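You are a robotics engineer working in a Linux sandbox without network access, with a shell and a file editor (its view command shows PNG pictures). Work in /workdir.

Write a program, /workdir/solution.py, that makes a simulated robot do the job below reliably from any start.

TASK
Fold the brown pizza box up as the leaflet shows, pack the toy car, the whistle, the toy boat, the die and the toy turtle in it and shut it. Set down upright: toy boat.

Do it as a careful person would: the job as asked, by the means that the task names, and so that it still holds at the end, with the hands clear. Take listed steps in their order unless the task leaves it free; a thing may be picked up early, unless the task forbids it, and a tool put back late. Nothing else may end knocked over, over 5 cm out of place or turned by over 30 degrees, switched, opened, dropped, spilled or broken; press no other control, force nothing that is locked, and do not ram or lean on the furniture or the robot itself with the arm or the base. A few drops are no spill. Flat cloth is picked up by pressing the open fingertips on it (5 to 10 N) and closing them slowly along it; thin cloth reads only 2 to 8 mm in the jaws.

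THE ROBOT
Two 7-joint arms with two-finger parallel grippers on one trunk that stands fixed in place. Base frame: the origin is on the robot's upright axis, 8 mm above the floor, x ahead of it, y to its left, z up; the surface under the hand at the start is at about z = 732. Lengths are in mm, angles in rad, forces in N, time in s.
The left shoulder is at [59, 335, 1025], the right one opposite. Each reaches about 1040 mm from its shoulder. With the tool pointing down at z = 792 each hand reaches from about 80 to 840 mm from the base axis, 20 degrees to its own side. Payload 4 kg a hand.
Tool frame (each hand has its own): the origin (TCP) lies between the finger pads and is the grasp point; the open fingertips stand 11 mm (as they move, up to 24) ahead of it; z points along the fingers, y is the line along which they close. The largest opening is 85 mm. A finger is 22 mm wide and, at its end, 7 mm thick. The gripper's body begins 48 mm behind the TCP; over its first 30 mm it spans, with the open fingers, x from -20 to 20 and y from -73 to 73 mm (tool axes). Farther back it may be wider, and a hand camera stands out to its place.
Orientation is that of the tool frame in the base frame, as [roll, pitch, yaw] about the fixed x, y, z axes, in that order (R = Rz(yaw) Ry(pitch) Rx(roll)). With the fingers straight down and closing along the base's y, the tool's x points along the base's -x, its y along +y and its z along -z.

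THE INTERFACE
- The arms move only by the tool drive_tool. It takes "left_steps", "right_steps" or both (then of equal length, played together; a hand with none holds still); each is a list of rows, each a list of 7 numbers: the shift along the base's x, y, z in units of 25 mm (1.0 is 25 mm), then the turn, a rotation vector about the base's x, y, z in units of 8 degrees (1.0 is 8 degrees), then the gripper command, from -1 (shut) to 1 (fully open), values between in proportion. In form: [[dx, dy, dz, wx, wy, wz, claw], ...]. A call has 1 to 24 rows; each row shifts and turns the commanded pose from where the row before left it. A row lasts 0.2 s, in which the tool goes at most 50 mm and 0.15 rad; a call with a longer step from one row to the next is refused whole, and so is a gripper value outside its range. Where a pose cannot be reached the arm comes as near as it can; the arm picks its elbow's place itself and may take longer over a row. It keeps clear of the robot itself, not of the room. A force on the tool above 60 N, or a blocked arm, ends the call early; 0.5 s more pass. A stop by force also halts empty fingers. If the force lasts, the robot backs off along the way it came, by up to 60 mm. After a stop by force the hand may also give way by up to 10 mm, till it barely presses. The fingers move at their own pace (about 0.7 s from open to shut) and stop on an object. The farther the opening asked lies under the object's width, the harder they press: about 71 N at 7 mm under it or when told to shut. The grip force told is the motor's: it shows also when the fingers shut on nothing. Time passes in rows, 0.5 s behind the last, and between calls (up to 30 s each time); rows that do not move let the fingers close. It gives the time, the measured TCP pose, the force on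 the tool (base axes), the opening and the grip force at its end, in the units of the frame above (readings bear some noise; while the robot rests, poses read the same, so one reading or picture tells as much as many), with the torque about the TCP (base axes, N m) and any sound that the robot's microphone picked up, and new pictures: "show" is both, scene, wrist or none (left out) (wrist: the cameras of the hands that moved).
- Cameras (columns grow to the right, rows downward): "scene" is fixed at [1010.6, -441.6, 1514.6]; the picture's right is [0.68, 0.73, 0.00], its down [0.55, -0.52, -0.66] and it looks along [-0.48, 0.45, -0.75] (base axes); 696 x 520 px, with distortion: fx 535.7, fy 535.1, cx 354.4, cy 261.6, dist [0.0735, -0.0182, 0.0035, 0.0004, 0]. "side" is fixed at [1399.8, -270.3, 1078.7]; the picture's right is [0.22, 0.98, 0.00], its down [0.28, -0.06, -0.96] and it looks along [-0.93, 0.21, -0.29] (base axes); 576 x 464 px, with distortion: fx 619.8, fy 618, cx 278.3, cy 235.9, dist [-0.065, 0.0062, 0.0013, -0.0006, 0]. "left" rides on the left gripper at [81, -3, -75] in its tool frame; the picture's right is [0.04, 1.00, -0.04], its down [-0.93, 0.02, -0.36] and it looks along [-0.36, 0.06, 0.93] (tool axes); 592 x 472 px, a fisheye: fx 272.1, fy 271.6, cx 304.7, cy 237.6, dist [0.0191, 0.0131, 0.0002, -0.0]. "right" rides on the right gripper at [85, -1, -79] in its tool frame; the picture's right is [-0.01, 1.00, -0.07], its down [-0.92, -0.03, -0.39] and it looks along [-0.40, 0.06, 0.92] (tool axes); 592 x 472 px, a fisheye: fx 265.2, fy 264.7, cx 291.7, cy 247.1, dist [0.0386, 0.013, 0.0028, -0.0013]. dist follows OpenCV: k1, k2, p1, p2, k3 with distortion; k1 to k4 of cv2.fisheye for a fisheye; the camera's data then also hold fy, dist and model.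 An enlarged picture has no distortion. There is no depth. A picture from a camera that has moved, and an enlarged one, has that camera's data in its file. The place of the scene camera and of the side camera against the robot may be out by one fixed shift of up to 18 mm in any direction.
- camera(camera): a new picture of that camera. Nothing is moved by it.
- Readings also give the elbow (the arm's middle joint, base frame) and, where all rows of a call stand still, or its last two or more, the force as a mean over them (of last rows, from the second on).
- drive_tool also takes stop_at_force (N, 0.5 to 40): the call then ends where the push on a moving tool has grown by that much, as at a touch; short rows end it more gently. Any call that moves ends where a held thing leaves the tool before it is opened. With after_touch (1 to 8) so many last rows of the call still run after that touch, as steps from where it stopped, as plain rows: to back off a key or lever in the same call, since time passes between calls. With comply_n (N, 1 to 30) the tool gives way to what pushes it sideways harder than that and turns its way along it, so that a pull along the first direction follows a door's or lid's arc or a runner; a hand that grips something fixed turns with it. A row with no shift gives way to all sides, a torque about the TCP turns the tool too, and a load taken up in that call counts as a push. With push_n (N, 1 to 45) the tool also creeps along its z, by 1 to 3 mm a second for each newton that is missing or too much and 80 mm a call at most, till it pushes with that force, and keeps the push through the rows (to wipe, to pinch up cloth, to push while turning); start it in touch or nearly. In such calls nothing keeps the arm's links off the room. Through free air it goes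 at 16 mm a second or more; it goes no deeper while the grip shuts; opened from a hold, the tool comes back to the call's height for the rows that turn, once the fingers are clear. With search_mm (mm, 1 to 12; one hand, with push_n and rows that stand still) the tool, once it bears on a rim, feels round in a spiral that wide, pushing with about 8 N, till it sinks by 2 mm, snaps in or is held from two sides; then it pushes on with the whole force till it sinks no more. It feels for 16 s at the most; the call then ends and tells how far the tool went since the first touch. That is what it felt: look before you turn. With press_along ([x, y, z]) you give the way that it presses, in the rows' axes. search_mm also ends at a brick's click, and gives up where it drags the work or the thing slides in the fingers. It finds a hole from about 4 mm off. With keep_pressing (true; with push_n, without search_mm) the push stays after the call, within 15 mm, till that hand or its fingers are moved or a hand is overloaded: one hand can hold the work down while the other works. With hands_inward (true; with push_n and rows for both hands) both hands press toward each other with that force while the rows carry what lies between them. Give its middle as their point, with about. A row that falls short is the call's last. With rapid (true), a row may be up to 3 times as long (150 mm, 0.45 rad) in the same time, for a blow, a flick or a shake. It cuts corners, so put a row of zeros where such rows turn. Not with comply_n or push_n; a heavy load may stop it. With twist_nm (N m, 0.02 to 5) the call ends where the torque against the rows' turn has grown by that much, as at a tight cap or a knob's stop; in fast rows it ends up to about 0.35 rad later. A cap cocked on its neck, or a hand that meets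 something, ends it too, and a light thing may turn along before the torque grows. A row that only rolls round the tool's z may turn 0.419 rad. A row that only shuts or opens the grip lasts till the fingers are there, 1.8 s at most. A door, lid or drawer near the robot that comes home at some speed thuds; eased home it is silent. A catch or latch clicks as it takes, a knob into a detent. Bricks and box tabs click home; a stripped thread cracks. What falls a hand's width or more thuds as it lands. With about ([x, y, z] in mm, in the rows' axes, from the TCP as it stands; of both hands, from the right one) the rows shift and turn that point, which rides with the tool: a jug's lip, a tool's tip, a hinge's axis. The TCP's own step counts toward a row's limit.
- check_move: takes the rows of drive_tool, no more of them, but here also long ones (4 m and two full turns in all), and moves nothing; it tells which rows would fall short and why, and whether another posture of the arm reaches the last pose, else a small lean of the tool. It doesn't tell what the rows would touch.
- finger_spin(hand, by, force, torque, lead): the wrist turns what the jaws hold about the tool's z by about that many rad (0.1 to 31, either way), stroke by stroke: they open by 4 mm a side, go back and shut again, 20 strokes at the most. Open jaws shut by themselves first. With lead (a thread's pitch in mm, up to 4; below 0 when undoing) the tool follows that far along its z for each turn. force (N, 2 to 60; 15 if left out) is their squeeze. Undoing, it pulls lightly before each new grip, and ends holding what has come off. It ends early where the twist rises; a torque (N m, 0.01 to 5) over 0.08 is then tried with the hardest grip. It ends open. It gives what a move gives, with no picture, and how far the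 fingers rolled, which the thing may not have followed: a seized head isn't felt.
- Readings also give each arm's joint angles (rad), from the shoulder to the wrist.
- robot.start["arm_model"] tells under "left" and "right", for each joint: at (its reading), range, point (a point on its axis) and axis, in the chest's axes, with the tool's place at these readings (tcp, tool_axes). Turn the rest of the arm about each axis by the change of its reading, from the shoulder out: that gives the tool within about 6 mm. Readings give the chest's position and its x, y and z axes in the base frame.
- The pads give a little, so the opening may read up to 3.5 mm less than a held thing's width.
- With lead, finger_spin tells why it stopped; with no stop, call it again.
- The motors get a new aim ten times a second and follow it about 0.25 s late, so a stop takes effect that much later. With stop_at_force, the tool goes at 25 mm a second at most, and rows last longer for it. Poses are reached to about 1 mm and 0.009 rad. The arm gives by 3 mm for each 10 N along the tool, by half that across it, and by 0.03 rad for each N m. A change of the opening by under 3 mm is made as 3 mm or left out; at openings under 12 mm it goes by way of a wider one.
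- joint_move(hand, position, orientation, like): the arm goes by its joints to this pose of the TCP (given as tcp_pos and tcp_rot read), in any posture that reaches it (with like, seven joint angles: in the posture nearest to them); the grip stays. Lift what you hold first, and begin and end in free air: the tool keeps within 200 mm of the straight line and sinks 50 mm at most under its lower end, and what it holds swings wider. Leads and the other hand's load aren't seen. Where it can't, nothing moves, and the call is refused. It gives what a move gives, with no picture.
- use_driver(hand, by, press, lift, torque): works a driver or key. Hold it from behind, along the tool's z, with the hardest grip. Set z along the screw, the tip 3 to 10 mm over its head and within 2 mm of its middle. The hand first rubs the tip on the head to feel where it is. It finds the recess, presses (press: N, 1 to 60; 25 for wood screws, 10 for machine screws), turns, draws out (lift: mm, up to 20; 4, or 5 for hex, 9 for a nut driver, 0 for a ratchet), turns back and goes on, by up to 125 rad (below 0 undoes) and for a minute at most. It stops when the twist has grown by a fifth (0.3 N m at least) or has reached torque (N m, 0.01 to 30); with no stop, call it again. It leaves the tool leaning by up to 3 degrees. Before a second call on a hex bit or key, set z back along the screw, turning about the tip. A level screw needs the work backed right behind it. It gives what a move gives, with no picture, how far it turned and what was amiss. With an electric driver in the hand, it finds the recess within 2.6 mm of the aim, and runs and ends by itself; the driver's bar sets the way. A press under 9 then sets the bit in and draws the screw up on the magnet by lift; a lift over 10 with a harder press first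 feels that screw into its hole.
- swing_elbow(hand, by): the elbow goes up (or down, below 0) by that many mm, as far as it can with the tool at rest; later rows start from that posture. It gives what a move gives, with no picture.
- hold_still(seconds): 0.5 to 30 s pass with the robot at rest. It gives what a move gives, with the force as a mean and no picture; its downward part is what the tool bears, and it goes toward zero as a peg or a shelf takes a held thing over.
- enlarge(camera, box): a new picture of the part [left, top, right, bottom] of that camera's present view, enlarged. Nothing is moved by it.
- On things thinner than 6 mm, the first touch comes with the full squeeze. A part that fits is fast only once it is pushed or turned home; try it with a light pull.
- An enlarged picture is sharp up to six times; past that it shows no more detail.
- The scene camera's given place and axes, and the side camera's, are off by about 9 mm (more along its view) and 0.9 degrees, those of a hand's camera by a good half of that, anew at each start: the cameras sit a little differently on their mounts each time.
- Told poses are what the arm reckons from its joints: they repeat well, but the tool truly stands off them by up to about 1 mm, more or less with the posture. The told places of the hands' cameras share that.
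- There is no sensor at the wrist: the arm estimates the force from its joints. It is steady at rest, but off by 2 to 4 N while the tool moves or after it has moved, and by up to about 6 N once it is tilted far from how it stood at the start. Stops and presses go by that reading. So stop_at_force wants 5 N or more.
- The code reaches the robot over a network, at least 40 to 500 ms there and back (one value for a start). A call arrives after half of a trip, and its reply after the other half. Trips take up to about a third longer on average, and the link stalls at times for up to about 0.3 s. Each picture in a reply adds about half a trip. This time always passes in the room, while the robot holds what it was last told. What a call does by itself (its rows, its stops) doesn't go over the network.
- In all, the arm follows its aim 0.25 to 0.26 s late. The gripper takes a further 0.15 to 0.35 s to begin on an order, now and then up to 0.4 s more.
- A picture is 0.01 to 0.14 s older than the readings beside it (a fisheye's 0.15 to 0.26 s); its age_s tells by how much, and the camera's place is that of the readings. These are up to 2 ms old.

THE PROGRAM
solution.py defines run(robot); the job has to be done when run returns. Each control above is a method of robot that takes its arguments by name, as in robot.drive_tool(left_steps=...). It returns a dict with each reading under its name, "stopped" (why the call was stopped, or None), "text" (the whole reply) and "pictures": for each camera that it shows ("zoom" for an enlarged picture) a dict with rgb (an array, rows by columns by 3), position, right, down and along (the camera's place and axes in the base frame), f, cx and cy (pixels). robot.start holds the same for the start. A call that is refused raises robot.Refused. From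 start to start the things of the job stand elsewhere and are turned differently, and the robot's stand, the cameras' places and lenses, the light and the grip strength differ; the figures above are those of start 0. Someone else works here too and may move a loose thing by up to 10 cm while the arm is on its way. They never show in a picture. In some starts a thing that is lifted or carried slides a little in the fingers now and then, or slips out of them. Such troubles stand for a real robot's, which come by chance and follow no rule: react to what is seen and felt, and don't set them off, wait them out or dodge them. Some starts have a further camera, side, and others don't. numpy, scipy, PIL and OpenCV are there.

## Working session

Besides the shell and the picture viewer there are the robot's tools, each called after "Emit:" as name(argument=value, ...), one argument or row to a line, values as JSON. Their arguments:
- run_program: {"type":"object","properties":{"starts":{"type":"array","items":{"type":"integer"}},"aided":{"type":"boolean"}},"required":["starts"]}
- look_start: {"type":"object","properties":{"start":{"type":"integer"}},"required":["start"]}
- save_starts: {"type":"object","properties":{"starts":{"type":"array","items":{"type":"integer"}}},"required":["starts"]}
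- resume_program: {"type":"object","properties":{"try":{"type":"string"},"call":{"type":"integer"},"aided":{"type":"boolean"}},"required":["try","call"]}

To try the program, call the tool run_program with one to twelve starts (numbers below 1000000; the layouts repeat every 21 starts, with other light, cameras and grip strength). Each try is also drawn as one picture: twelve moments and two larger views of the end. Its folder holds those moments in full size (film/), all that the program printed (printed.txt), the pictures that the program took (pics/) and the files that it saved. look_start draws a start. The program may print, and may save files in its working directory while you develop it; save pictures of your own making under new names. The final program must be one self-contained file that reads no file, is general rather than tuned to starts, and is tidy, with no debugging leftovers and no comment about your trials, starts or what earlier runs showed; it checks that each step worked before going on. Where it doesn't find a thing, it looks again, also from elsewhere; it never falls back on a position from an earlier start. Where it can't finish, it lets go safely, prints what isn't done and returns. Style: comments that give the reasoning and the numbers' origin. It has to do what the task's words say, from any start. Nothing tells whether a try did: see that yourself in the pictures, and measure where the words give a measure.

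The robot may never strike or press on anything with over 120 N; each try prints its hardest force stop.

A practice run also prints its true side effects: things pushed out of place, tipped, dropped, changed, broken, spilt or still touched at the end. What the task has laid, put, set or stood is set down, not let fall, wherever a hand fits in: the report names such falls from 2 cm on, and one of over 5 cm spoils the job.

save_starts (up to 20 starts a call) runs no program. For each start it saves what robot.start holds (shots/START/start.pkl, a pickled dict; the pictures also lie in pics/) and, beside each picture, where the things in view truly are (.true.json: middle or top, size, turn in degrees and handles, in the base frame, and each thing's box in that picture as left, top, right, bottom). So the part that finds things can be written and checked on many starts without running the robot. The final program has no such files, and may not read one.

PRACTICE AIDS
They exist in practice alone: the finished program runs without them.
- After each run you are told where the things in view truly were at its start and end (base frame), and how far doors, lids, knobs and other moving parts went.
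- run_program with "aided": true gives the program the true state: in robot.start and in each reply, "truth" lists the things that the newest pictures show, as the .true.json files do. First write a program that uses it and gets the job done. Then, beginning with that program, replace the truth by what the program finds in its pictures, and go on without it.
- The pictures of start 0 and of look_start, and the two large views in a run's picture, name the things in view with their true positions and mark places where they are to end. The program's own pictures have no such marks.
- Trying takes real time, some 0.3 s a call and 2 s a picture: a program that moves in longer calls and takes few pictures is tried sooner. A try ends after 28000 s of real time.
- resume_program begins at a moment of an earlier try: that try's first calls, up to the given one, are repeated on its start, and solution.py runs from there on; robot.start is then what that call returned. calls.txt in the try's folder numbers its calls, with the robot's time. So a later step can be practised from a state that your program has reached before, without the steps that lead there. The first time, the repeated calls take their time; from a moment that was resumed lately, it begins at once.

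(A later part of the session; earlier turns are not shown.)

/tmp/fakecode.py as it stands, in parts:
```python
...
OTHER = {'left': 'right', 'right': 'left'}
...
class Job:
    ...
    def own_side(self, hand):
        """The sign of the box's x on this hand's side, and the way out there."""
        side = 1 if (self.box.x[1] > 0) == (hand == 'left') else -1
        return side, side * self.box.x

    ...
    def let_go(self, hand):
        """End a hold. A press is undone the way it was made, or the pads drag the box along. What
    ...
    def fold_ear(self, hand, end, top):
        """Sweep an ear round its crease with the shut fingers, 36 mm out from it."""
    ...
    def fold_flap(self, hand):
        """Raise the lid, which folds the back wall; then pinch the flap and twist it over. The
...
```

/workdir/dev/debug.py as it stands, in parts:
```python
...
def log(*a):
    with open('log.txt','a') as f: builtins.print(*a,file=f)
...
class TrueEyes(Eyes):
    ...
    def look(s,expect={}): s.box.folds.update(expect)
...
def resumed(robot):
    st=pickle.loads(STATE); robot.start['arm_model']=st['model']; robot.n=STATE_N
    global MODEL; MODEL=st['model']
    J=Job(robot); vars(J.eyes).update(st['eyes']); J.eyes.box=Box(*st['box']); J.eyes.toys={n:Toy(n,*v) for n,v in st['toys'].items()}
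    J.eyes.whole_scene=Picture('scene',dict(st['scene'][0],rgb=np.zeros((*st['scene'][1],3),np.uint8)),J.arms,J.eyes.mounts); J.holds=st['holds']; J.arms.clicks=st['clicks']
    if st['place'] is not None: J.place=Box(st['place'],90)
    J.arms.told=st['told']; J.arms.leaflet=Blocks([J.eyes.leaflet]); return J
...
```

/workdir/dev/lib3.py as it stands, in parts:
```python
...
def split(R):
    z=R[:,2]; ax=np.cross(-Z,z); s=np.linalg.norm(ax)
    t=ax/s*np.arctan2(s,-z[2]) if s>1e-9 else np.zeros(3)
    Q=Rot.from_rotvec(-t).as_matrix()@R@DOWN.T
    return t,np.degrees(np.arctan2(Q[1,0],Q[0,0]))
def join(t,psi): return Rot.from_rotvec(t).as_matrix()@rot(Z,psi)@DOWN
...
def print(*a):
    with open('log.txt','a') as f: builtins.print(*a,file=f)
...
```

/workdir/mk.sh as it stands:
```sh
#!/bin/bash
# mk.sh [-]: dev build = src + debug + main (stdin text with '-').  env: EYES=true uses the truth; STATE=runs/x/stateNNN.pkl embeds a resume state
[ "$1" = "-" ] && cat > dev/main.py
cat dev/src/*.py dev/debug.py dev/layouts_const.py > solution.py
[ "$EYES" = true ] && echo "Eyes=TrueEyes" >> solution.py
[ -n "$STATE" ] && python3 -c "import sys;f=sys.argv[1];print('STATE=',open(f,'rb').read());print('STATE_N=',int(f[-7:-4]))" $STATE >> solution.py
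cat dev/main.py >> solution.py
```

View /tmp/m.png

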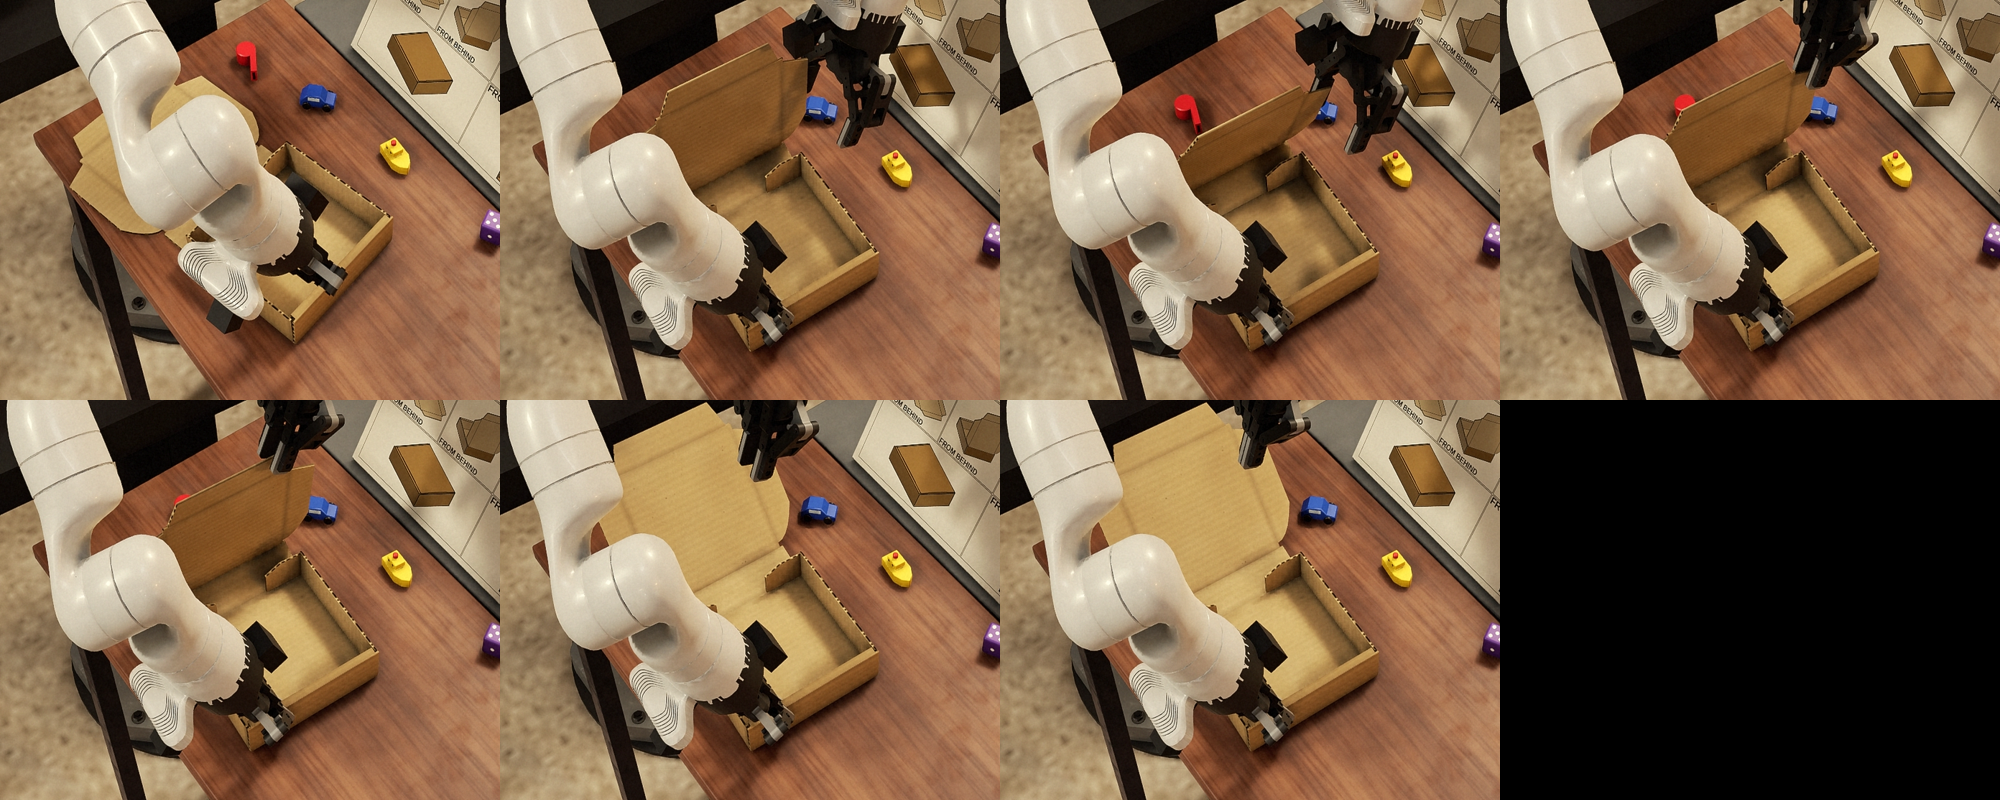

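```bash
cd /workdir; cat lg.sh; cat dev/debug.py | head -150; grep -h "fold_flap l" runs/059_start2015/log.txt | sed -n 4,12p | cut -c1-330
```

```text
#!/bin/bash
# lg.sh run [from] [to]: the log between two call numbers, shortened
awk -v a=${2:-0} -v b=${3:-99999} '{ if (match($0,/^  \[[0-9]+\]/)) n=substr($0,4,RLENGTH-4)+0; else if ($0 ~ /^[A-Z]+ [0-9]+ /) n=$2+0; if (n>=a && n<=b) print }' runs/$1*/log.txt | grep -v "   plan [a-z]" | sed -E -e 's/ (s|fe|be)[+-]=(8[89]|9[01])//g' -e 's/ +/ /g' -e 's/\[ /[/g' -e 's/oF \[[^]]*\] //' | cut -c1-${W:-200}


# ======================= DEV ONLY =======================
import builtins, sys, pickle, traceback, time
np.set_printoptions(precision=1, suppress=True, linewidth=200)
def log(*a):
    with open('log.txt','a') as f: builtins.print(*a,file=f)
TRUE={'front wall':'front','wall top':'rim','inner wall':'inner','back wall':'back','lid':'lid','lid flap':'flap'}
for _w,_s in (('right',1),('left',-1)):
    for _n in ('side','front ear','back ear','lid wing'): TRUE[_w+' '+_n]=(_n.replace('lid ',''),_s)
def short(k): return k[:2] if isinstance(k,str) else ''.join(w[0] for w in k[0].split())+'+-'[k[1]<0]
def truth(r):
    t=r.get('truth') or []
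    if isinstance(t,dict): t=t['things']
    return {x['name'].replace('brown pizza box ',''):x for x in t}
def angles(r):
    T=truth(r); b=T.get('brown pizza box')
    return (f"box{[round(v) for v in b['centre']]} {b['yaw']:.0f} t{b['tilt']} " if b else '')+' '.join(f"{short(k)}={T[n]['now']:.0f}" for n,k in TRUE.items() if n in T and abs(T[n]['now'])>0.6)
def caller():
    f=sys._getframe(2)
    names=[]
    while f:
        if isinstance(f.f_locals.get('self'),Job) and f.f_code.co_name!='fold' and not f.f_code.co_name.startswith(('start','<','repeat','approach','done')): names.append(f.f_code.co_name)
        f=f.f_back
    return '<'.join(names[:2])
_take=Arms.take
def take(s,reply):
    _take(s,reply)
    extra=[l for l in reply['text'].split('\n') if l and not l.startswith(('left_','right_','chest','clock','left joints','right joints','truth','stops so far','hardest press'))]
    if extra: log('   !',' | '.join(extra)[:260])
Arms.take=take
_play=Arms.play
def play(s,hand,rows,*a,**k):
    try: return _play(s,hand,rows,*a,**k)
    finally:
        B=JOB.eyes.box
        if B is not None: log(f"  [{s.robot.n}] {caller()}",hand[0],B.local(s.tip(hand)),'err',(s.tip(hand)-s.pose(hand)[0])@B.axes,'F',s.force(hand)@B.axes,'oF',(s.force(OTHER[hand])@B.axes).round(),'g',s.opening(hand),s.joints(hand) if s.robot.fake else angles(s.reading))
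        if any(n in caller() for n in SNAP): zoom(JOB.eyes)
Arms.play=play
_prepare=Arms.prepare
def parts(s,hand,q,rows,things):
    ch=s.chains[hand]; oth=s.balls(OTHER[hand]); W={}
    def put(n,v,i):
        if v<W.get(n,(20,))[0]: W[n]=(round(v),i)
    for i,(p,R,g) in enumerate(rows):
        if q is None:
            re_=np.linalg.norm(p-WRIST*R[:,2]-ch.shoulder); b=p+HAND_BALLS[:,:3]@R.T
            put('far',735-re_,i); put('near',re_-243,i); d=s.leaflet.distance(b)-HAND_BALLS[:,3]; put('leaf%d'%d.argmin(),d.min(),i)
            if things: put('fing',2.5*things.distance(p+finger_points(g)@R.T).min(),i); d=things.distance(b)-HAND_BALLS[:,3]; d[:2]=99; put('ball%d'%d.argmin(),2.5*d.min(),i)
        else:
            q,m=ch.step(q,p,R); b=ch.balls(q); j=np.minimum(q-ch.limits[:,0],ch.limits[:,1]-q).argmin()+1; put('j%d'%j,m,i)
            if m<-30: break
            d=np.linalg.norm(b[:,None]-oth,axis=2)-RADII-RADII[:,None]; put('oth%d/%d'%np.unravel_index(d.argmin(),d.shape),d.min(),i)
            d=s.leaflet.distance(b)-RADII; put('leaf%d'%d.argmin(),d.min(),i); put('elb',(b[-1,2]-1050)/4,i)
    return min([v[0] for v in W.values()]+[20]),' '.join(f'{n}={v[0]}@{v[1]}' for n,v in sorted(W.items(),key=lambda x:x[1])[:3])+f' /{len(rows)}'
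def why(s,hand,routes,things,touching=True,carrying=False):
    ch=s.chains[hand]; q=s.joints(hand); sw=[[]]+list(filter(None,(ch.swing(q,j) for j in (0,.4,-.4,.8,-.8)))); out=[]
    for i,legs in enumerate(routes):
        first,*rest=itertools.chain(*legs); work=rows_along(first,[first]+rest,60 if touching else 15,.25); m,t=parts(s,hand,None,work,None if touching else things)
        if m<-20: out.append((m,f'why {i} work {t}')); continue
        best=(-999,'')
        for rows,_,_ in s.travels(hand,first,things,carrying):
            m2,t2=parts(s,hand,None,rows,things); m3,t3=max(parts(s,hand,([q]+w)[-1],rows+work,None) for w in sw)
            out.append((min(m,m2,m3)-(100 if 'j7=-' in t3 else 0)+m3/1000,f'why {i} work {t} travel {t2} arm {t3}'))
    for m,t in sorted(out,reverse=True)[:2]: log('      ',t)
def prepare(s,hand,routes,*a,**k):
    t=time.process_time(); routes,copy=itertools.tee(routes)
    try: r=_prepare(s,hand,routes,*a,**k)
    except Failed as e:
        log('   plan FAILED',caller(),hand,e)
        if 'clear way' in str(e): why(s,hand,list(copy),*a,**k)
        raise
    log('   plan',caller(),hand,'score %.0f rank %d rows %d swing %d'%s.score,'cpu %.1f'%(time.process_time()-t)); return r
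Arms.prepare=prepare
class Counted:
    def __init__(s,r): s.r=r; s.n=0; s.start=r.start; s.Refused=r.Refused; s.fake=type(r).__name__=='Fake'
    def __getattr__(s,name):
        f=getattr(s.r,name)
        def g(**k): s.n+=1; return f(**k)
        return g
def zoom(E): return E.close_up(E.box(0,60,30),290)
def trace(e): return ' > '.join(f'{f.name}:{f.lineno}' for f in traceback.extract_tb(e.__traceback__) if f.name not in('prepare','start','play','repeat'))
SEED=0; FIRST=0; SEEN={}; PICS={}
_picture=Eyes.picture
def picture(s,camera,reply=None):
    reply=reply or s.robot.camera(camera=camera); SEEN.update(truth(reply)); p=dict(*reply['pictures'].values()); p['png']=cv2.imencode('.png',p.pop('rgb'))[1]; PICS[camera]=p
    return _picture(s,camera,reply)
Eyes.picture=picture
def watched(name,tag,report):
    f=getattr(Eyes,name)
    def g(s,*a):
        SEEN.clear(); PICS.clear(); before=s.box and dict(origin=s.box.origin.copy(),yaw=s.box.yaw,folds=dict(s.box.folds),toys={n:(t.foot,t.yaw) for n,t in s.toys.items()},mounts=dict(s.mounts),foot=s.leaflet_foot); r='FAILED'; t=time.process_time()
        try: r=f(s,*a); return r
        finally:
            if PICS: pickle.dump(dict(tag=tag,args=[list(x) if x is TOYS else x for x in a],pics=PICS,truth=SEEN,reading={k:v for k,v in s.arms.reading.items() if k not in('pictures','truth')},**(before or {})),open(f'look{s.robot.n:03d}.pkl','wb'))
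            log(tag.upper(),s.robot.n,'%.0fs'%s.arms.reading['clock'],'cpu%.0f'%(time.process_time()-t),report(s,r,*a) if s.box else '', r if isinstance(r,str) else '')
            if s.calibrated: save_state()
    setattr(Eyes,name,g)
def box_report(s,r,expect=()):
    B=s.box; o=f"{B.origin} {wrapped(B.yaw):.1f} ag{np.round(np.array(getattr(s,'scores',0))*100)}"; b=SEEN.get('brown pizza box'); T={k:SEEN[n]['now'] for n,k in TRUE.items() if n in SEEN}
    if b: o+=f" err{(B.origin-b['centre'])[:2]} {wrapped(B.yaw-b['yaw']):.1f}"
    if isinstance(expect,(dict,tuple)): o+=''.join(f" {short(k)}={B.folds[k]:.0f}"+(f"/{T[k]:.0f}" if k in T else '') for k in PANELS if k in expect or k=='back' and B.folds[k])
    return o
def toy_report(s,r,names=TOYS):
    o=''
    for n in names:
        if n in s.toys:
            t=s.toys[n]; o+=f" {n[-4:]}{t.foot[:2].round()} {t.yaw:.0f}"; m=90 if n=='die' else 180
            if n in SEEN: o+=f" err{(t.foot-SEEN[n]['centre'])[:2].round()} {(t.yaw-SEEN[n]['yaw']+m/2)%m-m/2:.0f} t{SEEN[n]['tilt']}"
    return o+(f' s{s.scores:.2f}' if np.ndim(s.scores)==0 else '')+(f' MISSING {r}' if r else '')
for _n,_t,_r in (('first_look','first',box_report),('keep_view','view',box_report),('calibrate','cal',lambda s,r,*a:box_report(s,r,0)+toy_report(s,0)),('look','look',box_report),('find_toys','toys',toy_report),('funnel','funnel',lambda s,r:r)): watched(_n,_t,_r)
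class TrueEyes(Eyes):
    """for the kinematic stand-in only"""
    def first_look(s):
        T=truth(s.robot.start); b=T['brown pizza box']; s.box=Box([*b['centre'][:2],b['foot_top_z'][0]],b['yaw'])
        key=min(LAYOUTS,key=lambda k:np.hypot(k[0]-b['centre'][0],k[1]-b['centre'][1])); L=dict(LAYOUTS[key]); L.update(T)
        l=L['box leaflet']; s.leaflet_foot=vec(*l['centre'][:2],s.box.origin[2])-96*turn(Z,l['yaw'])[:,1]; s.leaflet=leaflet_block(s.leaflet_foot,l['yaw'])
        for n in TOYS: s.toys[n]=Toy(n,vec(*L[n]['centre'][:2],s.box.origin[2]),L[n]['yaw'])
        if SEED:
            g=np.random.default_rng(SEED)
            if SEED>=1000:
                dy=np.clip(s.box.origin[1]+g.uniform(-40,40),-185,40)-s.box.origin[1]
                s.box=Box(vec(np.clip(s.box.origin[0]+g.uniform(-40,40),490,650),s.box.origin[1]+dy,s.box.origin[2]),np.sign(s.box.yaw)*np.clip(abs(s.box.yaw)+g.uniform(-20,20),55,137))
                s.leaflet_foot=s.leaflet_foot+dy*Y; s.leaflet=leaflet_block(s.leaflet_foot,l['yaw'])
                for t in s.toys.values(): t.foot=t.foot+dy*Y
                log('BOX',s.box.origin,s.box.yaw,s.leaflet_foot)
            B=Blocks(s.box.blocks()+[s.leaflet])
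            for n in TOYS:
                for _ in range(200):
                    f=s.toys[n].foot+g.uniform(0,100)*towards(X,Y,g.uniform(0,360))
                    if B.distance(f[None])[0]>30 and 290<f[0]<940 and f[1]<s.leaflet_foot[1]-10 and min(np.linalg.norm(f-t.foot) for m,t in s.toys.items() if m!=n)>55: s.toys[n]=Toy(n,f,g.uniform(0,360)); break
            log('TOYS',{n:(t.foot[:2],round(t.yaw)) for n,t in s.toys.items()})
    def keep_view(s,hand): pass
    def calibrate(s,table=None): s.calibrated=bool(table)
    def look(s,expect={}): s.box.folds.update(expect)
    def find_toys(s,names): return [n for n in names if n not in s.toys or s.box.folds["lid"]]
    def funnel(s): return vec(0,0,24)
def save_state():
    E=JOB.eyes; d={k:v for k,v in vars(E).items() if k not in('robot','arms','box','toys','views','last','whole_scene')}; W=E.whole_scene
    pickle.dump(dict(eyes=d,scene=({k:v for k,v in W.data.items() if k!='rgb'},W.robot.shape),box=(E.box.origin,E.box.yaw,E.box.folds),toys={n:(t.foot,t.yaw) for n,t in E.toys.items()},told=JOB.arms.told,model=MODEL,holds=JOB.holds,place=JOB.place and JOB.place.origin,clicks=JOB.arms.clicks),open(f'state{JOB.arms.robot.n:03d}.pkl','wb'))
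SNAP=()
_init=Job.__init__
def init(s,robot):
    global JOB; JOB=s; _init(s,robot)
Job.__init__=init
def resumed(robot):
    st=pickle.loads(STATE); robot.start['arm_model']=st['model']; robot.n=STATE_N
    global MODEL; MODEL=st['model']
    J=Job(robot); vars(J.eyes).update(st['eyes']); J.eyes.box=Box(*st['box']); J.eyes.toys={n:Toy(n,*v) for n,v in st['toys'].items()}
    J.eyes.whole_scene=Picture('scene',dict(st['scene'][0],rgb=np.zeros((*st['scene'][1],3),np.uint8)),J.arms,J.eyes.mounts); J.holds=st['holds']; J.arms.clicks=st['clicks']
  [226] fold_flap l [105.9 183.5  34.7] err [-0.1 -1.1  0.2] F [1.2 0.4 0.7] oF [ 1. -1. -2.] g 85.3 box[583, -123, 776] 90 t8 fr=90 ri=81 in=100 li=-1 fe+=90 be+=88 s-=88 fe-=90
  [228] fold_flap l [106.8 173.   51.9] err [ 0.8 -0.2  0.2] F [ 3.6  1.4 -0.1] oF [-1. -1. -0.] g 85.3 box[583, -125, 735] 91 t1 fr=90 ri=81 in=100 li=11 fe+=90 be+=88 w+=2 s-=89 fe-=90
  [229] fold_flap l [106.6 158.   66.1] err [0.6 0.9 1.4] F [3.4 5.  1.3] oF [-2. -3. -2.] g 85.3 box[585, -126, 733] 90 t0 fr=90 ri=81 in=100 li=15 fe+=90 be+=88 w+=3 s-=89 fe-=90
  [230] fold_flap l [106.6 140.3  77. ] err [0.6 0.6 2. ] F [5.3 4.5 3.9] oF [-3. -5. -2.] g 85.7 box[586, -127, 733] 90 t0 fr=90 ri=81 in=100 li=29 fe+=90 be+=88 w+=3 s-=89 fe-=90
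  [231] fold_flap l [106.9 121.4  84.7] err [ 0.9 -0.4  2.3] F [4.5 3.7 4.1] oF [-3. -4. -1.] g 85.3 box[586, -127, 733] 90 t0 fr=90 ri=81 in=100 li=48 fe+=90 be+=88 w+=3 s-=89 fe-=90
  [232] fold_flap l [107.1 102.2  89. ] err [ 1.1 -1.5  2. ] F [2.3 2.9 3.7] oF [-3. -3. -1.] g 85.3 box[584, -126, 733] 90 t0 fr=90 ri=81 in=100 li=62 fe+=90 be+=88 w+=3 s-=89 fe-=90
  [233] fold_flap l [105.7  84.   89.9] err [-0.3 -1.6  0.9] F [0.5 2.3 3. ] oF [-1. -2. -1.] g 85.3 box[583, -124, 733] 90 t0 fr=90 ri=81 in=100 s+=90 fe+=90 be+=88 w+=3 s-=89 fe-=90
  [234] fold_flap l [106.2  68.6  93.8] err [ 0.2 -0.8  0.2] F [2.  2.2 1.1] oF [-1. -2. -1.] g 85.3 box[584, -124, 733] 90 t0 fr=90 ri=81 in=100 s+=90 fe+=90 be+=88 w+=3 s-=89 fe-=90
  [236] fold_flap l [106.5  51.6  96.2] err [ 0.5 -1.2 -0.1] F [1.9 2.5 2.1] oF [-0. -3. -0.] g 85.3 box[583, -123, 734] 90 t1 fr=90 ri=81 in=100 s+=90 fe+=90 be+=88 w+=3 s-=89 fe-=90
```

```bash
cd /workdir; for d in runs/0[345]*; do l=$(grep -h "pinch<fold_flap" $d/log.txt 2>/dev/null | head -1); [ -n "$l" ] && echo "$d $(echo "$l" | grep -o ' g [0-9.]*') $(echo "$l" | grep -oE ' (ba|li)=[-0-9]*' | tr -d '\n') n=$(grep -c 'pinch<fold_flap' $d/log.txt)"; done | awk '{printf "%s | ", $0} NR%3==0{print ""}' | sed 's/runs\///g;s/start//g'
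```

```text
033_2  g 2.6  li=7 n=1 | 034_0  g 2.9  li=7 n=1 | 034_14  g 2.6  li=7 n=1 | 
036_12  g 2.7  li=7 n=1 | 038_105  g 2.9  li=7 n=1 | 038_115  g 3.0  li=7 n=1 | 
038_122  g 2.8  li=7 n=1 | 038_124  g 2.8  li=7 n=1 | 041_1016  g 2.8  li=7 n=1 | 
041_1021  g 2.8  li=7 n=1 | 041_1028  g 3.2  li=7 n=1 | 041_1032  g 2.9  li=7 n=1 | 
041_1036  g 3.1  li=7 n=1 | 041_1039  g 2.9  li=7 n=1 | 046_1009  g 2.8  n=1 | 
046_1012  g 2.8  n=1 | 046_1013  g 2.8  n=1 | 046_1014  g 3.2  n=1 | 
046_1017  g 2.9  n=1 | 054_1019  g 2.9  li=7 n=1 | 058_2000  g 2.8  n=1 | 
058_2010  g 2.8  n=1 | 058_2011  g 3.3  n=1 | 058_2014  g 2.8  n=1 | 
058_2015  g 0.0  n=4 | 059_2015  g 0.0  ba=11 n=1 | 
```

```bash
cd /workdir; ls runs/059_start2015 runs/058_start2015 | tr '\n' ' ' | cut -c1-600; echo; grep -E "^ZOOM|\[25[34]\]" runs/059_start2015/log.txt | sed -E 's/.*box\[/box[/' ; grep -E "^(LOOK|RETRY)" runs/058_start2015/log.txt | sed -E 's/ +/ /g' | awk '$2>60 && $2<480 || /RETRY/' | grep -E "=|RETRY" | cut -c1-150
```

```text
runs/058_start2015: calls.txt film film.png log.txt look004.pkl look010.pkl look013.pkl look016.pkl look023.pkl look027.pkl look033.pkl look039.pkl look051.pkl look055.pkl look064.pkl look075.pkl look081.pkl look093.pkl look101.pkl look107.pkl look115.pkl look123.pkl look131.pkl look137.pkl look145.pkl look153.pkl look159.pkl look168.pkl look174.pkl look185.pkl look201.pkl look207.pkl look212.pkl look232.pkl look238.pkl look254.pkl look259.pkl look278.pkl look283.pkl look301.pkl look316.pkl look329.pkl look336.pkl look355.pkl look368.pkl look374.pkl look380.pkl look388.pkl look396.pkl look400.

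box[584, -124, 733] 90 t0 fr=90 ri=81 in=100 s+=90 fe+=90 be+=88 w+=3 s-=89 fe-=90 be-=90
box[584, -123, 734] 90 t1 fr=90 ri=81 in=100 s+=90 fe+=90 be+=88 w+=3 s-=89 fe-=90 be-=90
box[583, -123, 734] 90 t1 fr=90 ri=81 in=100 li=70 s+=90 fe+=90 be+=88 w+=2 s-=89 fe-=90 be-=90
box[583, -123, 733] 90 t0 fr=90 ri=81 in=100 li=69 s+=90 fe+=90 be+=88 w+=2 s-=89 fe-=90 be-=90
box[583, -123, 733] 90 t0 fr=90 ri=81 in=100 ba=11 li=69 s+=90 fe+=90 be+=88 w+=2 s-=89 fe-=90 be-=90
box[583, -123, 733] 90 t0 fr=90 ri=81 in=100 ba=11 s+=90 fe+=90 s-=89 fe-=90 be-=90
box[583, -123, 733] 90 t0 fr=90 ri=81 in=100 ba=11 s+=90 fe+=90 s-=89 fe-=90 be-=90
LOOK 93 157s cpu1 [ 597.4 -112.1 730.9] 106.2 ag[68.] s+=82 
LOOK 115 181s cpu1 [ 596.1 -111.1 730.9] 106.2 ag[60.] be+=86 
LOOK 123 194s cpu1 [ 596.5 -110.9 730.9] 106.2 ag[63.] fe+=84 
LOOK 145 220s cpu2 [ 596.2 -111.4 730.9] 106.2 ag[62.] be-=88 
LOOK 153 233s cpu1 [ 596.8 -111.9 730.9] 106.2 ag[67.] fe-=86 
LOOK 159 240s cpu1 [ 597. -112.1 730.9] 106.2 ag[69.] s-=84 
LOOK 174 260s cpu1 [ 596.7 -112.3 730.9] 106.4 ag[61.] s+=90 
LOOK 185 279s cpu3 [ 597.1 -112.5 730.9] 106.2 ag[51.] fr=92 
LOOK 201 307s cpu1 [ 597.1 -112.3 730.9] 106.5 ag[57.] fr=92 
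RETRY fold_flap ('left',) the left hand did not get hold of the flap fold_flap:1719 > pinch:1168
LOOK 232 365s cpu5 [ 583.1 -122.1 730.9] 90.1 ag[51.] ba=28 fl=26 
LOOK 238 376s cpu4 [ 582.8 -123.6 730.9] 90.2 ag[50.] ba=32 
RETRY fold_flap ('left',) the left hand did not get hold of the flap fold_flap:1719 > pinch:1168
LOOK 254 414s cpu5 [ 589.7 -124.6 730.9] 87.1 ag[49. 51.] ba=28 fl=24 
LOOK 259 423s cpu4 [ 589.6 -125.4 730.9] 87.3 ag[50.] ba=31 
RETRY fold_flap ('left',) the left hand did not get hold of the flap fold_flap:1719 > pinch:1168
LOOK 278 466s cpu2 [ 589.3 -124.7 730.9] 86.8 ag[53.] ba=33 fl=26 
LOOK 283 473s cpu4 [ 589.3 -124.8 730.9] 86.9 ag[50.] ba=31 
LOOK 301 512s cpu5 [ 589.4 -124.8 730.9] 87.0 ag[41.] ba=21 fl=62 
LOOK 316 546s cpu5 [ 589.4 -125.1 730.9] 87.0 ag[51.] ba=36 w+=58 
LOOK 329 584s cpu2 [ 589.3 -124.9 730.9] 86.9 ag[53.] ba=36 w+=94 
LOOK 336 596s cpu1 [ 589.1 -125.6 730.9] 86.9 ag[56.] ba=37 
LOOK 355 635s cpu2 [ 588.7 -125.8 730.9] 87.0 ag[54.] ba=36 w-=58 
LOOK 368 670s cpu2 [ 588.5 -125.5 730.9] 87.1 ag[55.] ba=37 w-=92 
LOOK 388 699s cpu1 [ 589. -125.3 730.9] 87.1 ag[55.] ba=36 
LOOK 396 707s cpu1 [ 589.3 -125. 730.9] 87.0 ag[55.] ba=34 
LOOK 409 722s cpu1 [ 589.1 -125.3 730.9] 87.2 ag[56.] ba=37 
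LOOK 419 736s cpu1 [ 583. -122.9 730.9] 140.3 ag[54.] ba=36 
LOOK 438 763s cpu4 [ 582.5 -123.2 730.9] 140.4 ag[49.] ba=36 
LOOK 446 773s cpu4 [ 582.3 -123.2 730.9] 140.2 ag[52.] ba=36 
LOOK 459 796s cpu4 [ 582.4 -123.6 730.9] 140.2 ag[52.] ba=36 
LOOK 469 812s cpu2 [ 583.3 -121.8 730.9] 90.1 ag[57.] ba=35 
```

```bash
cd /workdir; python3 -c "
from PIL import Image
a=[Image.open(f'runs/059_start2015/pics/{n}_zoom.png').convert('RGB').crop((230,130,480,330)).resize((750,600),Image.LANCZOS) for n in (270,274,280,291)]
o=Image.new('RGB',(1500,1200))
for k,i in enumerate(a): o.paste(i,((k%2)*750,(k//2)*600))
o.save('/tmp/m.png')
"
```

```text
(no output)
```

View /tmp/m.png

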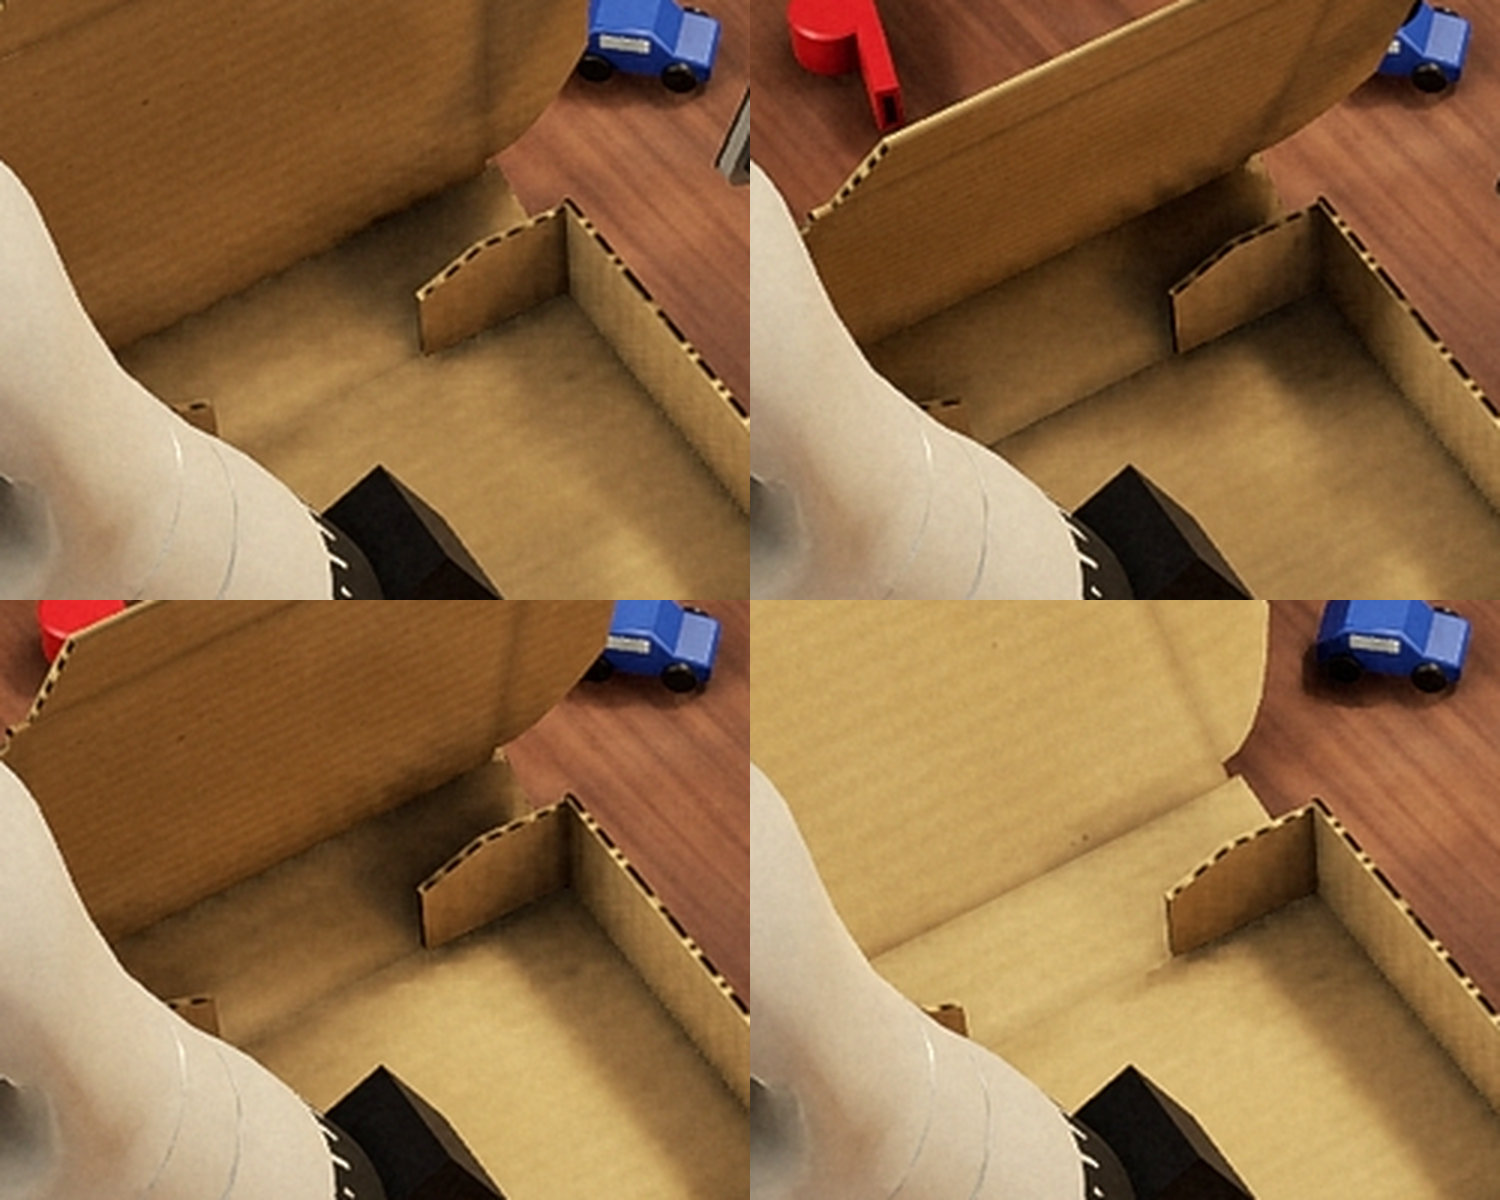

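```bash
cd /workdir; for d in runs/0[345]*; do l=$(grep -h "\] fold_flap r" $d/log.txt 2>/dev/null | head -1); l2=$(grep -h -A1 "\] fold_flap r" $d/log.txt 2>/dev/null | sed -n 2p); [ -n "$l" ] && echo "$l" | grep -q 'box\[' && echo "${d#runs/} $(echo "$l" | sed -E 's/.*\] -?[0-9]+ t/t/; s/ (fr|ri|in|fe.)=[0-9]+//g') || $(echo "$l2" | sed -E 's/.*\] -?[0-9]+ t/t/; s/ (fr|ri|in|fe.)=[0-9]+//g')"; done
```

```text
059_start2015 t2 li=8 be+=88 w+=1 s-=89 || t1 li=11 be+=88 w+=2 s-=89
```

```bash
cd /workdir; python3 - <<'E'
import glob,re
for d in sorted(glob.glob('runs/0[345]*')):
    try: L=open(d+'/log.txt').read().split('\n')
    except: continue
    k=[i for i,l in enumerate(L) if '] fold_flap r' in l]
    if not k: continue
    v={}
    for l in L[max(0,k[0]-25):k[0]]:
        if 'box[' in l or ' g ' in l: v.update(re.findall(r' (be[+-]|s[+-]|fe[+-])=(\d+)',l))
    if v: print(d[5:],' '.join(f'{a}={b}' for a,b in sorted(v.items())), re.findall(r'F \[[^\]]*\]',L[k[0]+1])[0])
E
sed -n 150,200p dev/debug.py; cat runs/059_start2015/solution.py 2>/dev/null | tail -12
```

```text
059_start2015 be+=88 be-=90 fe+=90 fe-=90 s+=90 s-=88 F [ 3.6  1.4 -0.1]
    J.eyes.whole_scene=Picture('scene',dict(st['scene'][0],rgb=np.zeros((*st['scene'][1],3),np.uint8)),J.arms,J.eyes.mounts); J.holds=st['holds']; J.arms.clicks=st['clicks']
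    if st['place'] is not None: J.place=Box(st['place'],90)
    J.arms.told=st['told']; J.arms.leaflet=Blocks([J.eyes.leaflet]); return J
main=_run=run
def go_on(J,first):
    global FIRST,Job; FIRST=first; cls=Job; cls.__new__=lambda *a:J; cls.__init__=lambda *a:None; _run(J.arms.robot)
def run(robot):
    global MODEL; MODEL=robot.start.get('arm_model'); robot=Counted(robot)
    try: main(robot)
    except Failed as e:
        if robot.fake: raise
        log('STUCK',e,' > '.join(f'{f.name}:{f.lineno}' for f in traceback.extract_tb(e.__traceback__))); zoom(JOB.eyes)
def stepwise():
    _f=Arms.follow
    def follow(s,hand,way,step=40,**how):
        r=False
        for p in way: r=_f(s,hand,[p],step,**how)
        return r
    Arms.follow=follow
    _f=Arms.follow
    def follow(s,hand,way,step=40,**how):
        way=list(way)
        if hand=='left' and step in(12,15):
            for i,p in enumerate(way):
                _f(s,hand,[p],step,**how)
                if step==12 and i in(0,5,7,8) or step==15 and i==6: zoom(J.eyes); log('ZOOM',angles(dict(truth=list(SEEN.values()))))
        else: return _f(s,hand,way,step,**how)
    Arms.follow=follow
    log(robot.start['right_gripper_force'] if 'right_gripper_force' in robot.start else '')
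    try: J.fold_flap('left')
    finally: log(J.arms.reading['right_gripper_force'])
```

```bash
cd /workdir; grep -h "turn_round\|fold_flap" runs/041_start1016/log.txt | cut -c1-260 | head -8; python3 - <<'E'
import glob,re
for d in sorted(glob.glob('runs/0[345]*')):
    try: L=open(d+'/log.txt').read().split('\n')
    except: continue
    k=[i for i,l in enumerate(L) if 'pinch<fold_flap' in l]
    if not k: continue
    v={}
    for l in L[max(0,k[0]-30):k[0]-3]:
        if l.startswith('  ['): v.update(re.findall(r' (be[+-]|s[+-]|fe[+-])=(\d+)',l))
    m=dict(re.findall(r' (be[+-])=(\d+)','\n'.join(l for l in L[:k[0]] if l.startswith('LOOK'))))
    print(d[5:].replace('start',''),' '.join(f'{a}={b}' for a,b in sorted(v.items())),'| seen',*m.values())
E
```

```text
  [206] turn_round<fold_flap r [-39.3 -78.9  81.4] err [ 0.7 -0.9 -0.6] F [-1.4  1.3 -1.9] oF [ 1. -1.  1.] g 36.0 box[546, -65, 742] 97 t0 fr=89 ri=81 in=98 s+=90 fe+=90 be+=90 s-=88 fe-=90 be-=89
   plan turn_round<fold_flap right score 20 rank 1 rows 3 swing 0 cpu 0.0
  [211] turn_round<fold_flap r [-43.4 -79.4  22. ] err [ 0.8 -1.5  0. ] F [-1.4  1.6  1.3] oF [ 0. -1.  1.] g 36.0 box[546, -65, 742] 97 t0 fr=89 ri=81 in=98 s+=90 fe+=90 s-=88 fe-=90 be-=89
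  [212] pinch<turn_round r [-43.9 -79.6  21.9] err [ 0.3 -1.6 -0.1] F [-0.6  2.2 -0.7] oF [ 0. -1.  1.] g 9.6 box[548, -64, 742] 97 t0 fr=90 ri=81 in=100 s+=90 fe+=90 s-=88 fe-=90 be-=89
  [213] turn_round<fold_flap r [ -68.8 -117.1   54.4] err [-0.3 -1.9  0.1] F [ 0.4  0.8 -1.6] oF [ 0. -1.  1.] g 9.6 box[590, -74, 785] 90 t8 fr=90 ri=81 in=100 ba=-2 s+=90 fe+=90 s-=88 fe-=90 be-=89
  [215] fold_flap<fold_lid l [129.8 185.   95.3] err [-0.6  0.3  0.2] F [1.2 2.1 0.8] oF [ 0.  1. -3.] g 84.8 box[590, -74, 785] 90 t8 fr=90 ri=81 in=100 li=-1 fe+=90 be+=90 s-=88 fe-=90
   plan fold_flap<fold_lid left score 11 rank 10 rows 24 swing 1 cpu 0.5
  [216] fold_flap<fold_lid l [130.5 185.6  34.7] err [ 0.1  0.9 -0.4] F [-0.1  2.   3.3] oF [ 1.  0. -2.] g 84.8 box[590, -74, 785] 90 t8 fr=90 ri=81 in=100 li=-1 fe+=90 be+=90 s-=88 fe-=90
033_2 be+=89 be-=89 fe+=90 fe-=90 s+=90 s-=88 | seen 89 89
034_0 be+=90 be-=87 fe+=90 fe-=90 s+=89 s-=90 | seen 90 87
034_14 be+=89 be-=90 fe+=90 fe-=90 s+=89 s-=90 | seen 89 90
036_12 be+=91 be-=90 fe+=90 fe-=90 s+=90 s-=88 | seen 88 88
038_105 be+=90 be-=90 fe+=90 fe-=90 s+=88 s-=90 | seen 88 90
038_115 be+=89 be-=90 fe+=90 fe-=90 s+=90 s-=88 | seen 90 88
038_122 be+=89 be-=90 fe+=90 fe-=90 s+=89 s-=90 | seen 90 88
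038_124 be+=90 be-=88 fe+=90 fe-=90 s+=89 s-=90 | seen 88 88
041_1016 be+=90 be-=89 fe+=90 fe-=90 s+=90 s-=88 | seen 90 90
041_1021 be+=91 be-=89 fe+=90 fe-=90 s+=89 s-=90 | seen 88 88
041_1028 be+=90 be-=90 fe+=90 fe-=90 s+=90 s-=88 | seen 88 86
041_1032 be+=90 be-=90 fe+=90 fe-=90 s+=89 s-=90 | seen 90 90
041_1036 be+=89 be-=89 fe+=90 fe-=90 s+=90 s-=88 | seen 84 90
041_1039 be+=89 be-=90 fe+=90 fe-=90 s+=90 s-=88 | seen 86 88
046_1009  | seen 86 92
046_1012  | seen 88 90
046_1013  | seen 90 88
046_1014  | seen 90 90
046_1017  | seen 88 90
054_1019 be+=90 be-=89 fe+=90 fe-=90 s+=90 s-=88 | seen
058_2000  | seen 90 90
058_2010  | seen 92 92
058_2011  | seen 88 90
058_2014  | seen 86 90
058_2015  | seen 86 88
059_2015 be+=88 be-=90 fe+=90 fe-=90 s+=90 s-=89 | seen
```

```bash
cd /workdir; STATE=runs/058_start2015/state212.pkl ./mk.sh - <<'E'
def main(robot):
    J=resumed(robot)
    hand='left' if J.own_side('left')[0]==1 else 'right'
    J.fold_ear(hand,1,160); J.eyes.look({('back ear',1):94})
    J.let_go(OTHER[hand])
    J.fold_flap('left'); J.eyes.look({'flap':62})
E
```

```text
(no output)
```

Emit:
resume_program(
  try="058_start2015",
  call=212,
  aided=true,
)

```text
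start 2015: the program ran to its end; ended at 389 s after 41 calls; force stops 0; side effects: toy box front is still touched; toy box inner is still touched; picture: runs/060_start2015/film.png
truly, at the start (base frame, mm): brown pizza box middle [644.0, -97.0, 733.0], turned 112.0 degrees; toy car middle [439.0, 25.0, 742.0], turned 47.0 degrees; brown pizza box inside top [642.0, -98.0, 734.0], turned 112.0 degrees; whistle middle [336.0, -20.0, 740.0], turned -28.0 degrees; toy boat middle [567.0, 58.0, 744.0], turned -3.0 degrees; die middle [711.0, 93.0, 744.0], turned 120.0 degrees; toy turtle middle [874.0, 83.0, 741.0], turned 54.0 degrees; brown pizza box lid middle [459.0, -171.0, 733.0], turned to 0.0 degrees (shut 90.0, open 0.0); brown pizza box back wall middle [549.0, -135.0, 733.0], turned to -0.0 degrees (shut 90.0, open 0.0); brown pizza box left lid wing middle [491.0, -258.0, 733.0], turned to 0.0 degrees (shut 90.0, open 0.0); brown pizza box left back ear middle [588.0, -229.0, 733.0], turned to 0.0 degrees (shut 90.0, open 0.0); box leaflet middle [588.0, 221.0, 864.0], turned 4.0 degrees; brown pizza box right lid wing middle [422.0, -87.0, 733.0], turned to 0.0 degrees (shut 90.0, open 0.0); brown pizza box lid flap middle [373.0, -206.0, 733.0], turned to 0.0 degrees (shut 90.0, open 0.0); brown pizza box right back ear middle [512.0, -40.0, 733.0], turned to 0.0 degrees (shut 90.0, open 0.0); brown pizza box left side middle [682.0, -192.0, 733.0], turned to 0.0 degrees (shut 90.0, open 0.0)
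truly, at the end (base frame, mm): brown pizza box middle [583.0, -122.0, 733.0], turned 90.0 degrees; toy car middle [439.0, 25.0, 742.0], turned 47.0 degrees; brown pizza box inside top [582.0, -122.0, 734.0], turned 90.0 degrees; whistle middle [353.0, -117.0, 740.0], turned -16.0 degrees; toy boat middle [567.0, 58.0, 744.0], turned -3.0 degrees; die middle [711.0, 93.0, 744.0], turned 120.0 degrees; toy turtle middle [874.0, 83.0, 741.0], turned 54.0 degrees; brown pizza box left front ear middle [661.0, -179.0, 754.0], turned to 89.6 degrees (shut 90.0, open 0.0); brown pizza box wall top middle [662.0, -123.0, 774.0], turned to 80.5 degrees (shut 90.0, open 0.0); brown pizza box inner wall middle [659.0, -123.0, 754.0], turned to 100.2 degrees (shut 90.0, open 0.0); brown pizza box front wall middle [665.0, -123.0, 753.0], turned to 89.9 degrees (shut 90.0, open 0.0); brown pizza box left side middle [583.0, -204.0, 753.0], turned to 88.6 degrees (shut 90.0, open 0.0); brown pizza box right side middle [584.0, -40.0, 753.0], turned to 89.2 degrees (shut 90.0, open 0.0); brown pizza box left back ear middle [505.0, -180.0, 754.0], turned to 89.6 degrees (shut 90.0, open 0.0); brown pizza box right back ear middle [510.0, -63.0, 753.0], turned to 100.1 degrees (shut 90.0, open 0.0); brown pizza box back wall middle [481.0, -121.0, 736.0], turned to 9.6 degrees (shut 90.0, open 0.0)
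truly, parts that move: brown pizza box lid turns from 90 (shut) to 0 (open) degrees: 0 at the start, -0.8 to 77.6 on the way, 77.6 at the end; brown pizza box back wall turns from 90 (shut) to 0 (open) degrees: -0 at the start, -1.7 to 12.1 on the way, 9.6 at the end; brown pizza box left lid wing turns from 90 (shut) to 0 (open) degrees: 0 at the start, 0 to 0 on the way, 0 at the end; brown pizza box left back ear turns from 90 (shut) to 0 (open) degrees: 0 at the start, 0 to 89.6 on the way, 89.6 at the end; brown pizza box right lid wing turns from 90 (shut) to 0 (open) degrees: 0 at the start, 0 to 3 on the way, 3 at the end; brown pizza box lid flap turns from 90 (shut) to 0 (open) degrees: 0 at the start, 0 to 0 on the way, 0 at the end; brown pizza box right back ear turns from 90 (shut) to 0 (open) degrees: 0 at the start, 0 to 172 on the way, 100.1 at the end; brown pizza box left side turns from 90 (shut) to 0 (open) degrees: 0 at the start, 0 to 88.6 on the way, 88.6 at the end
```

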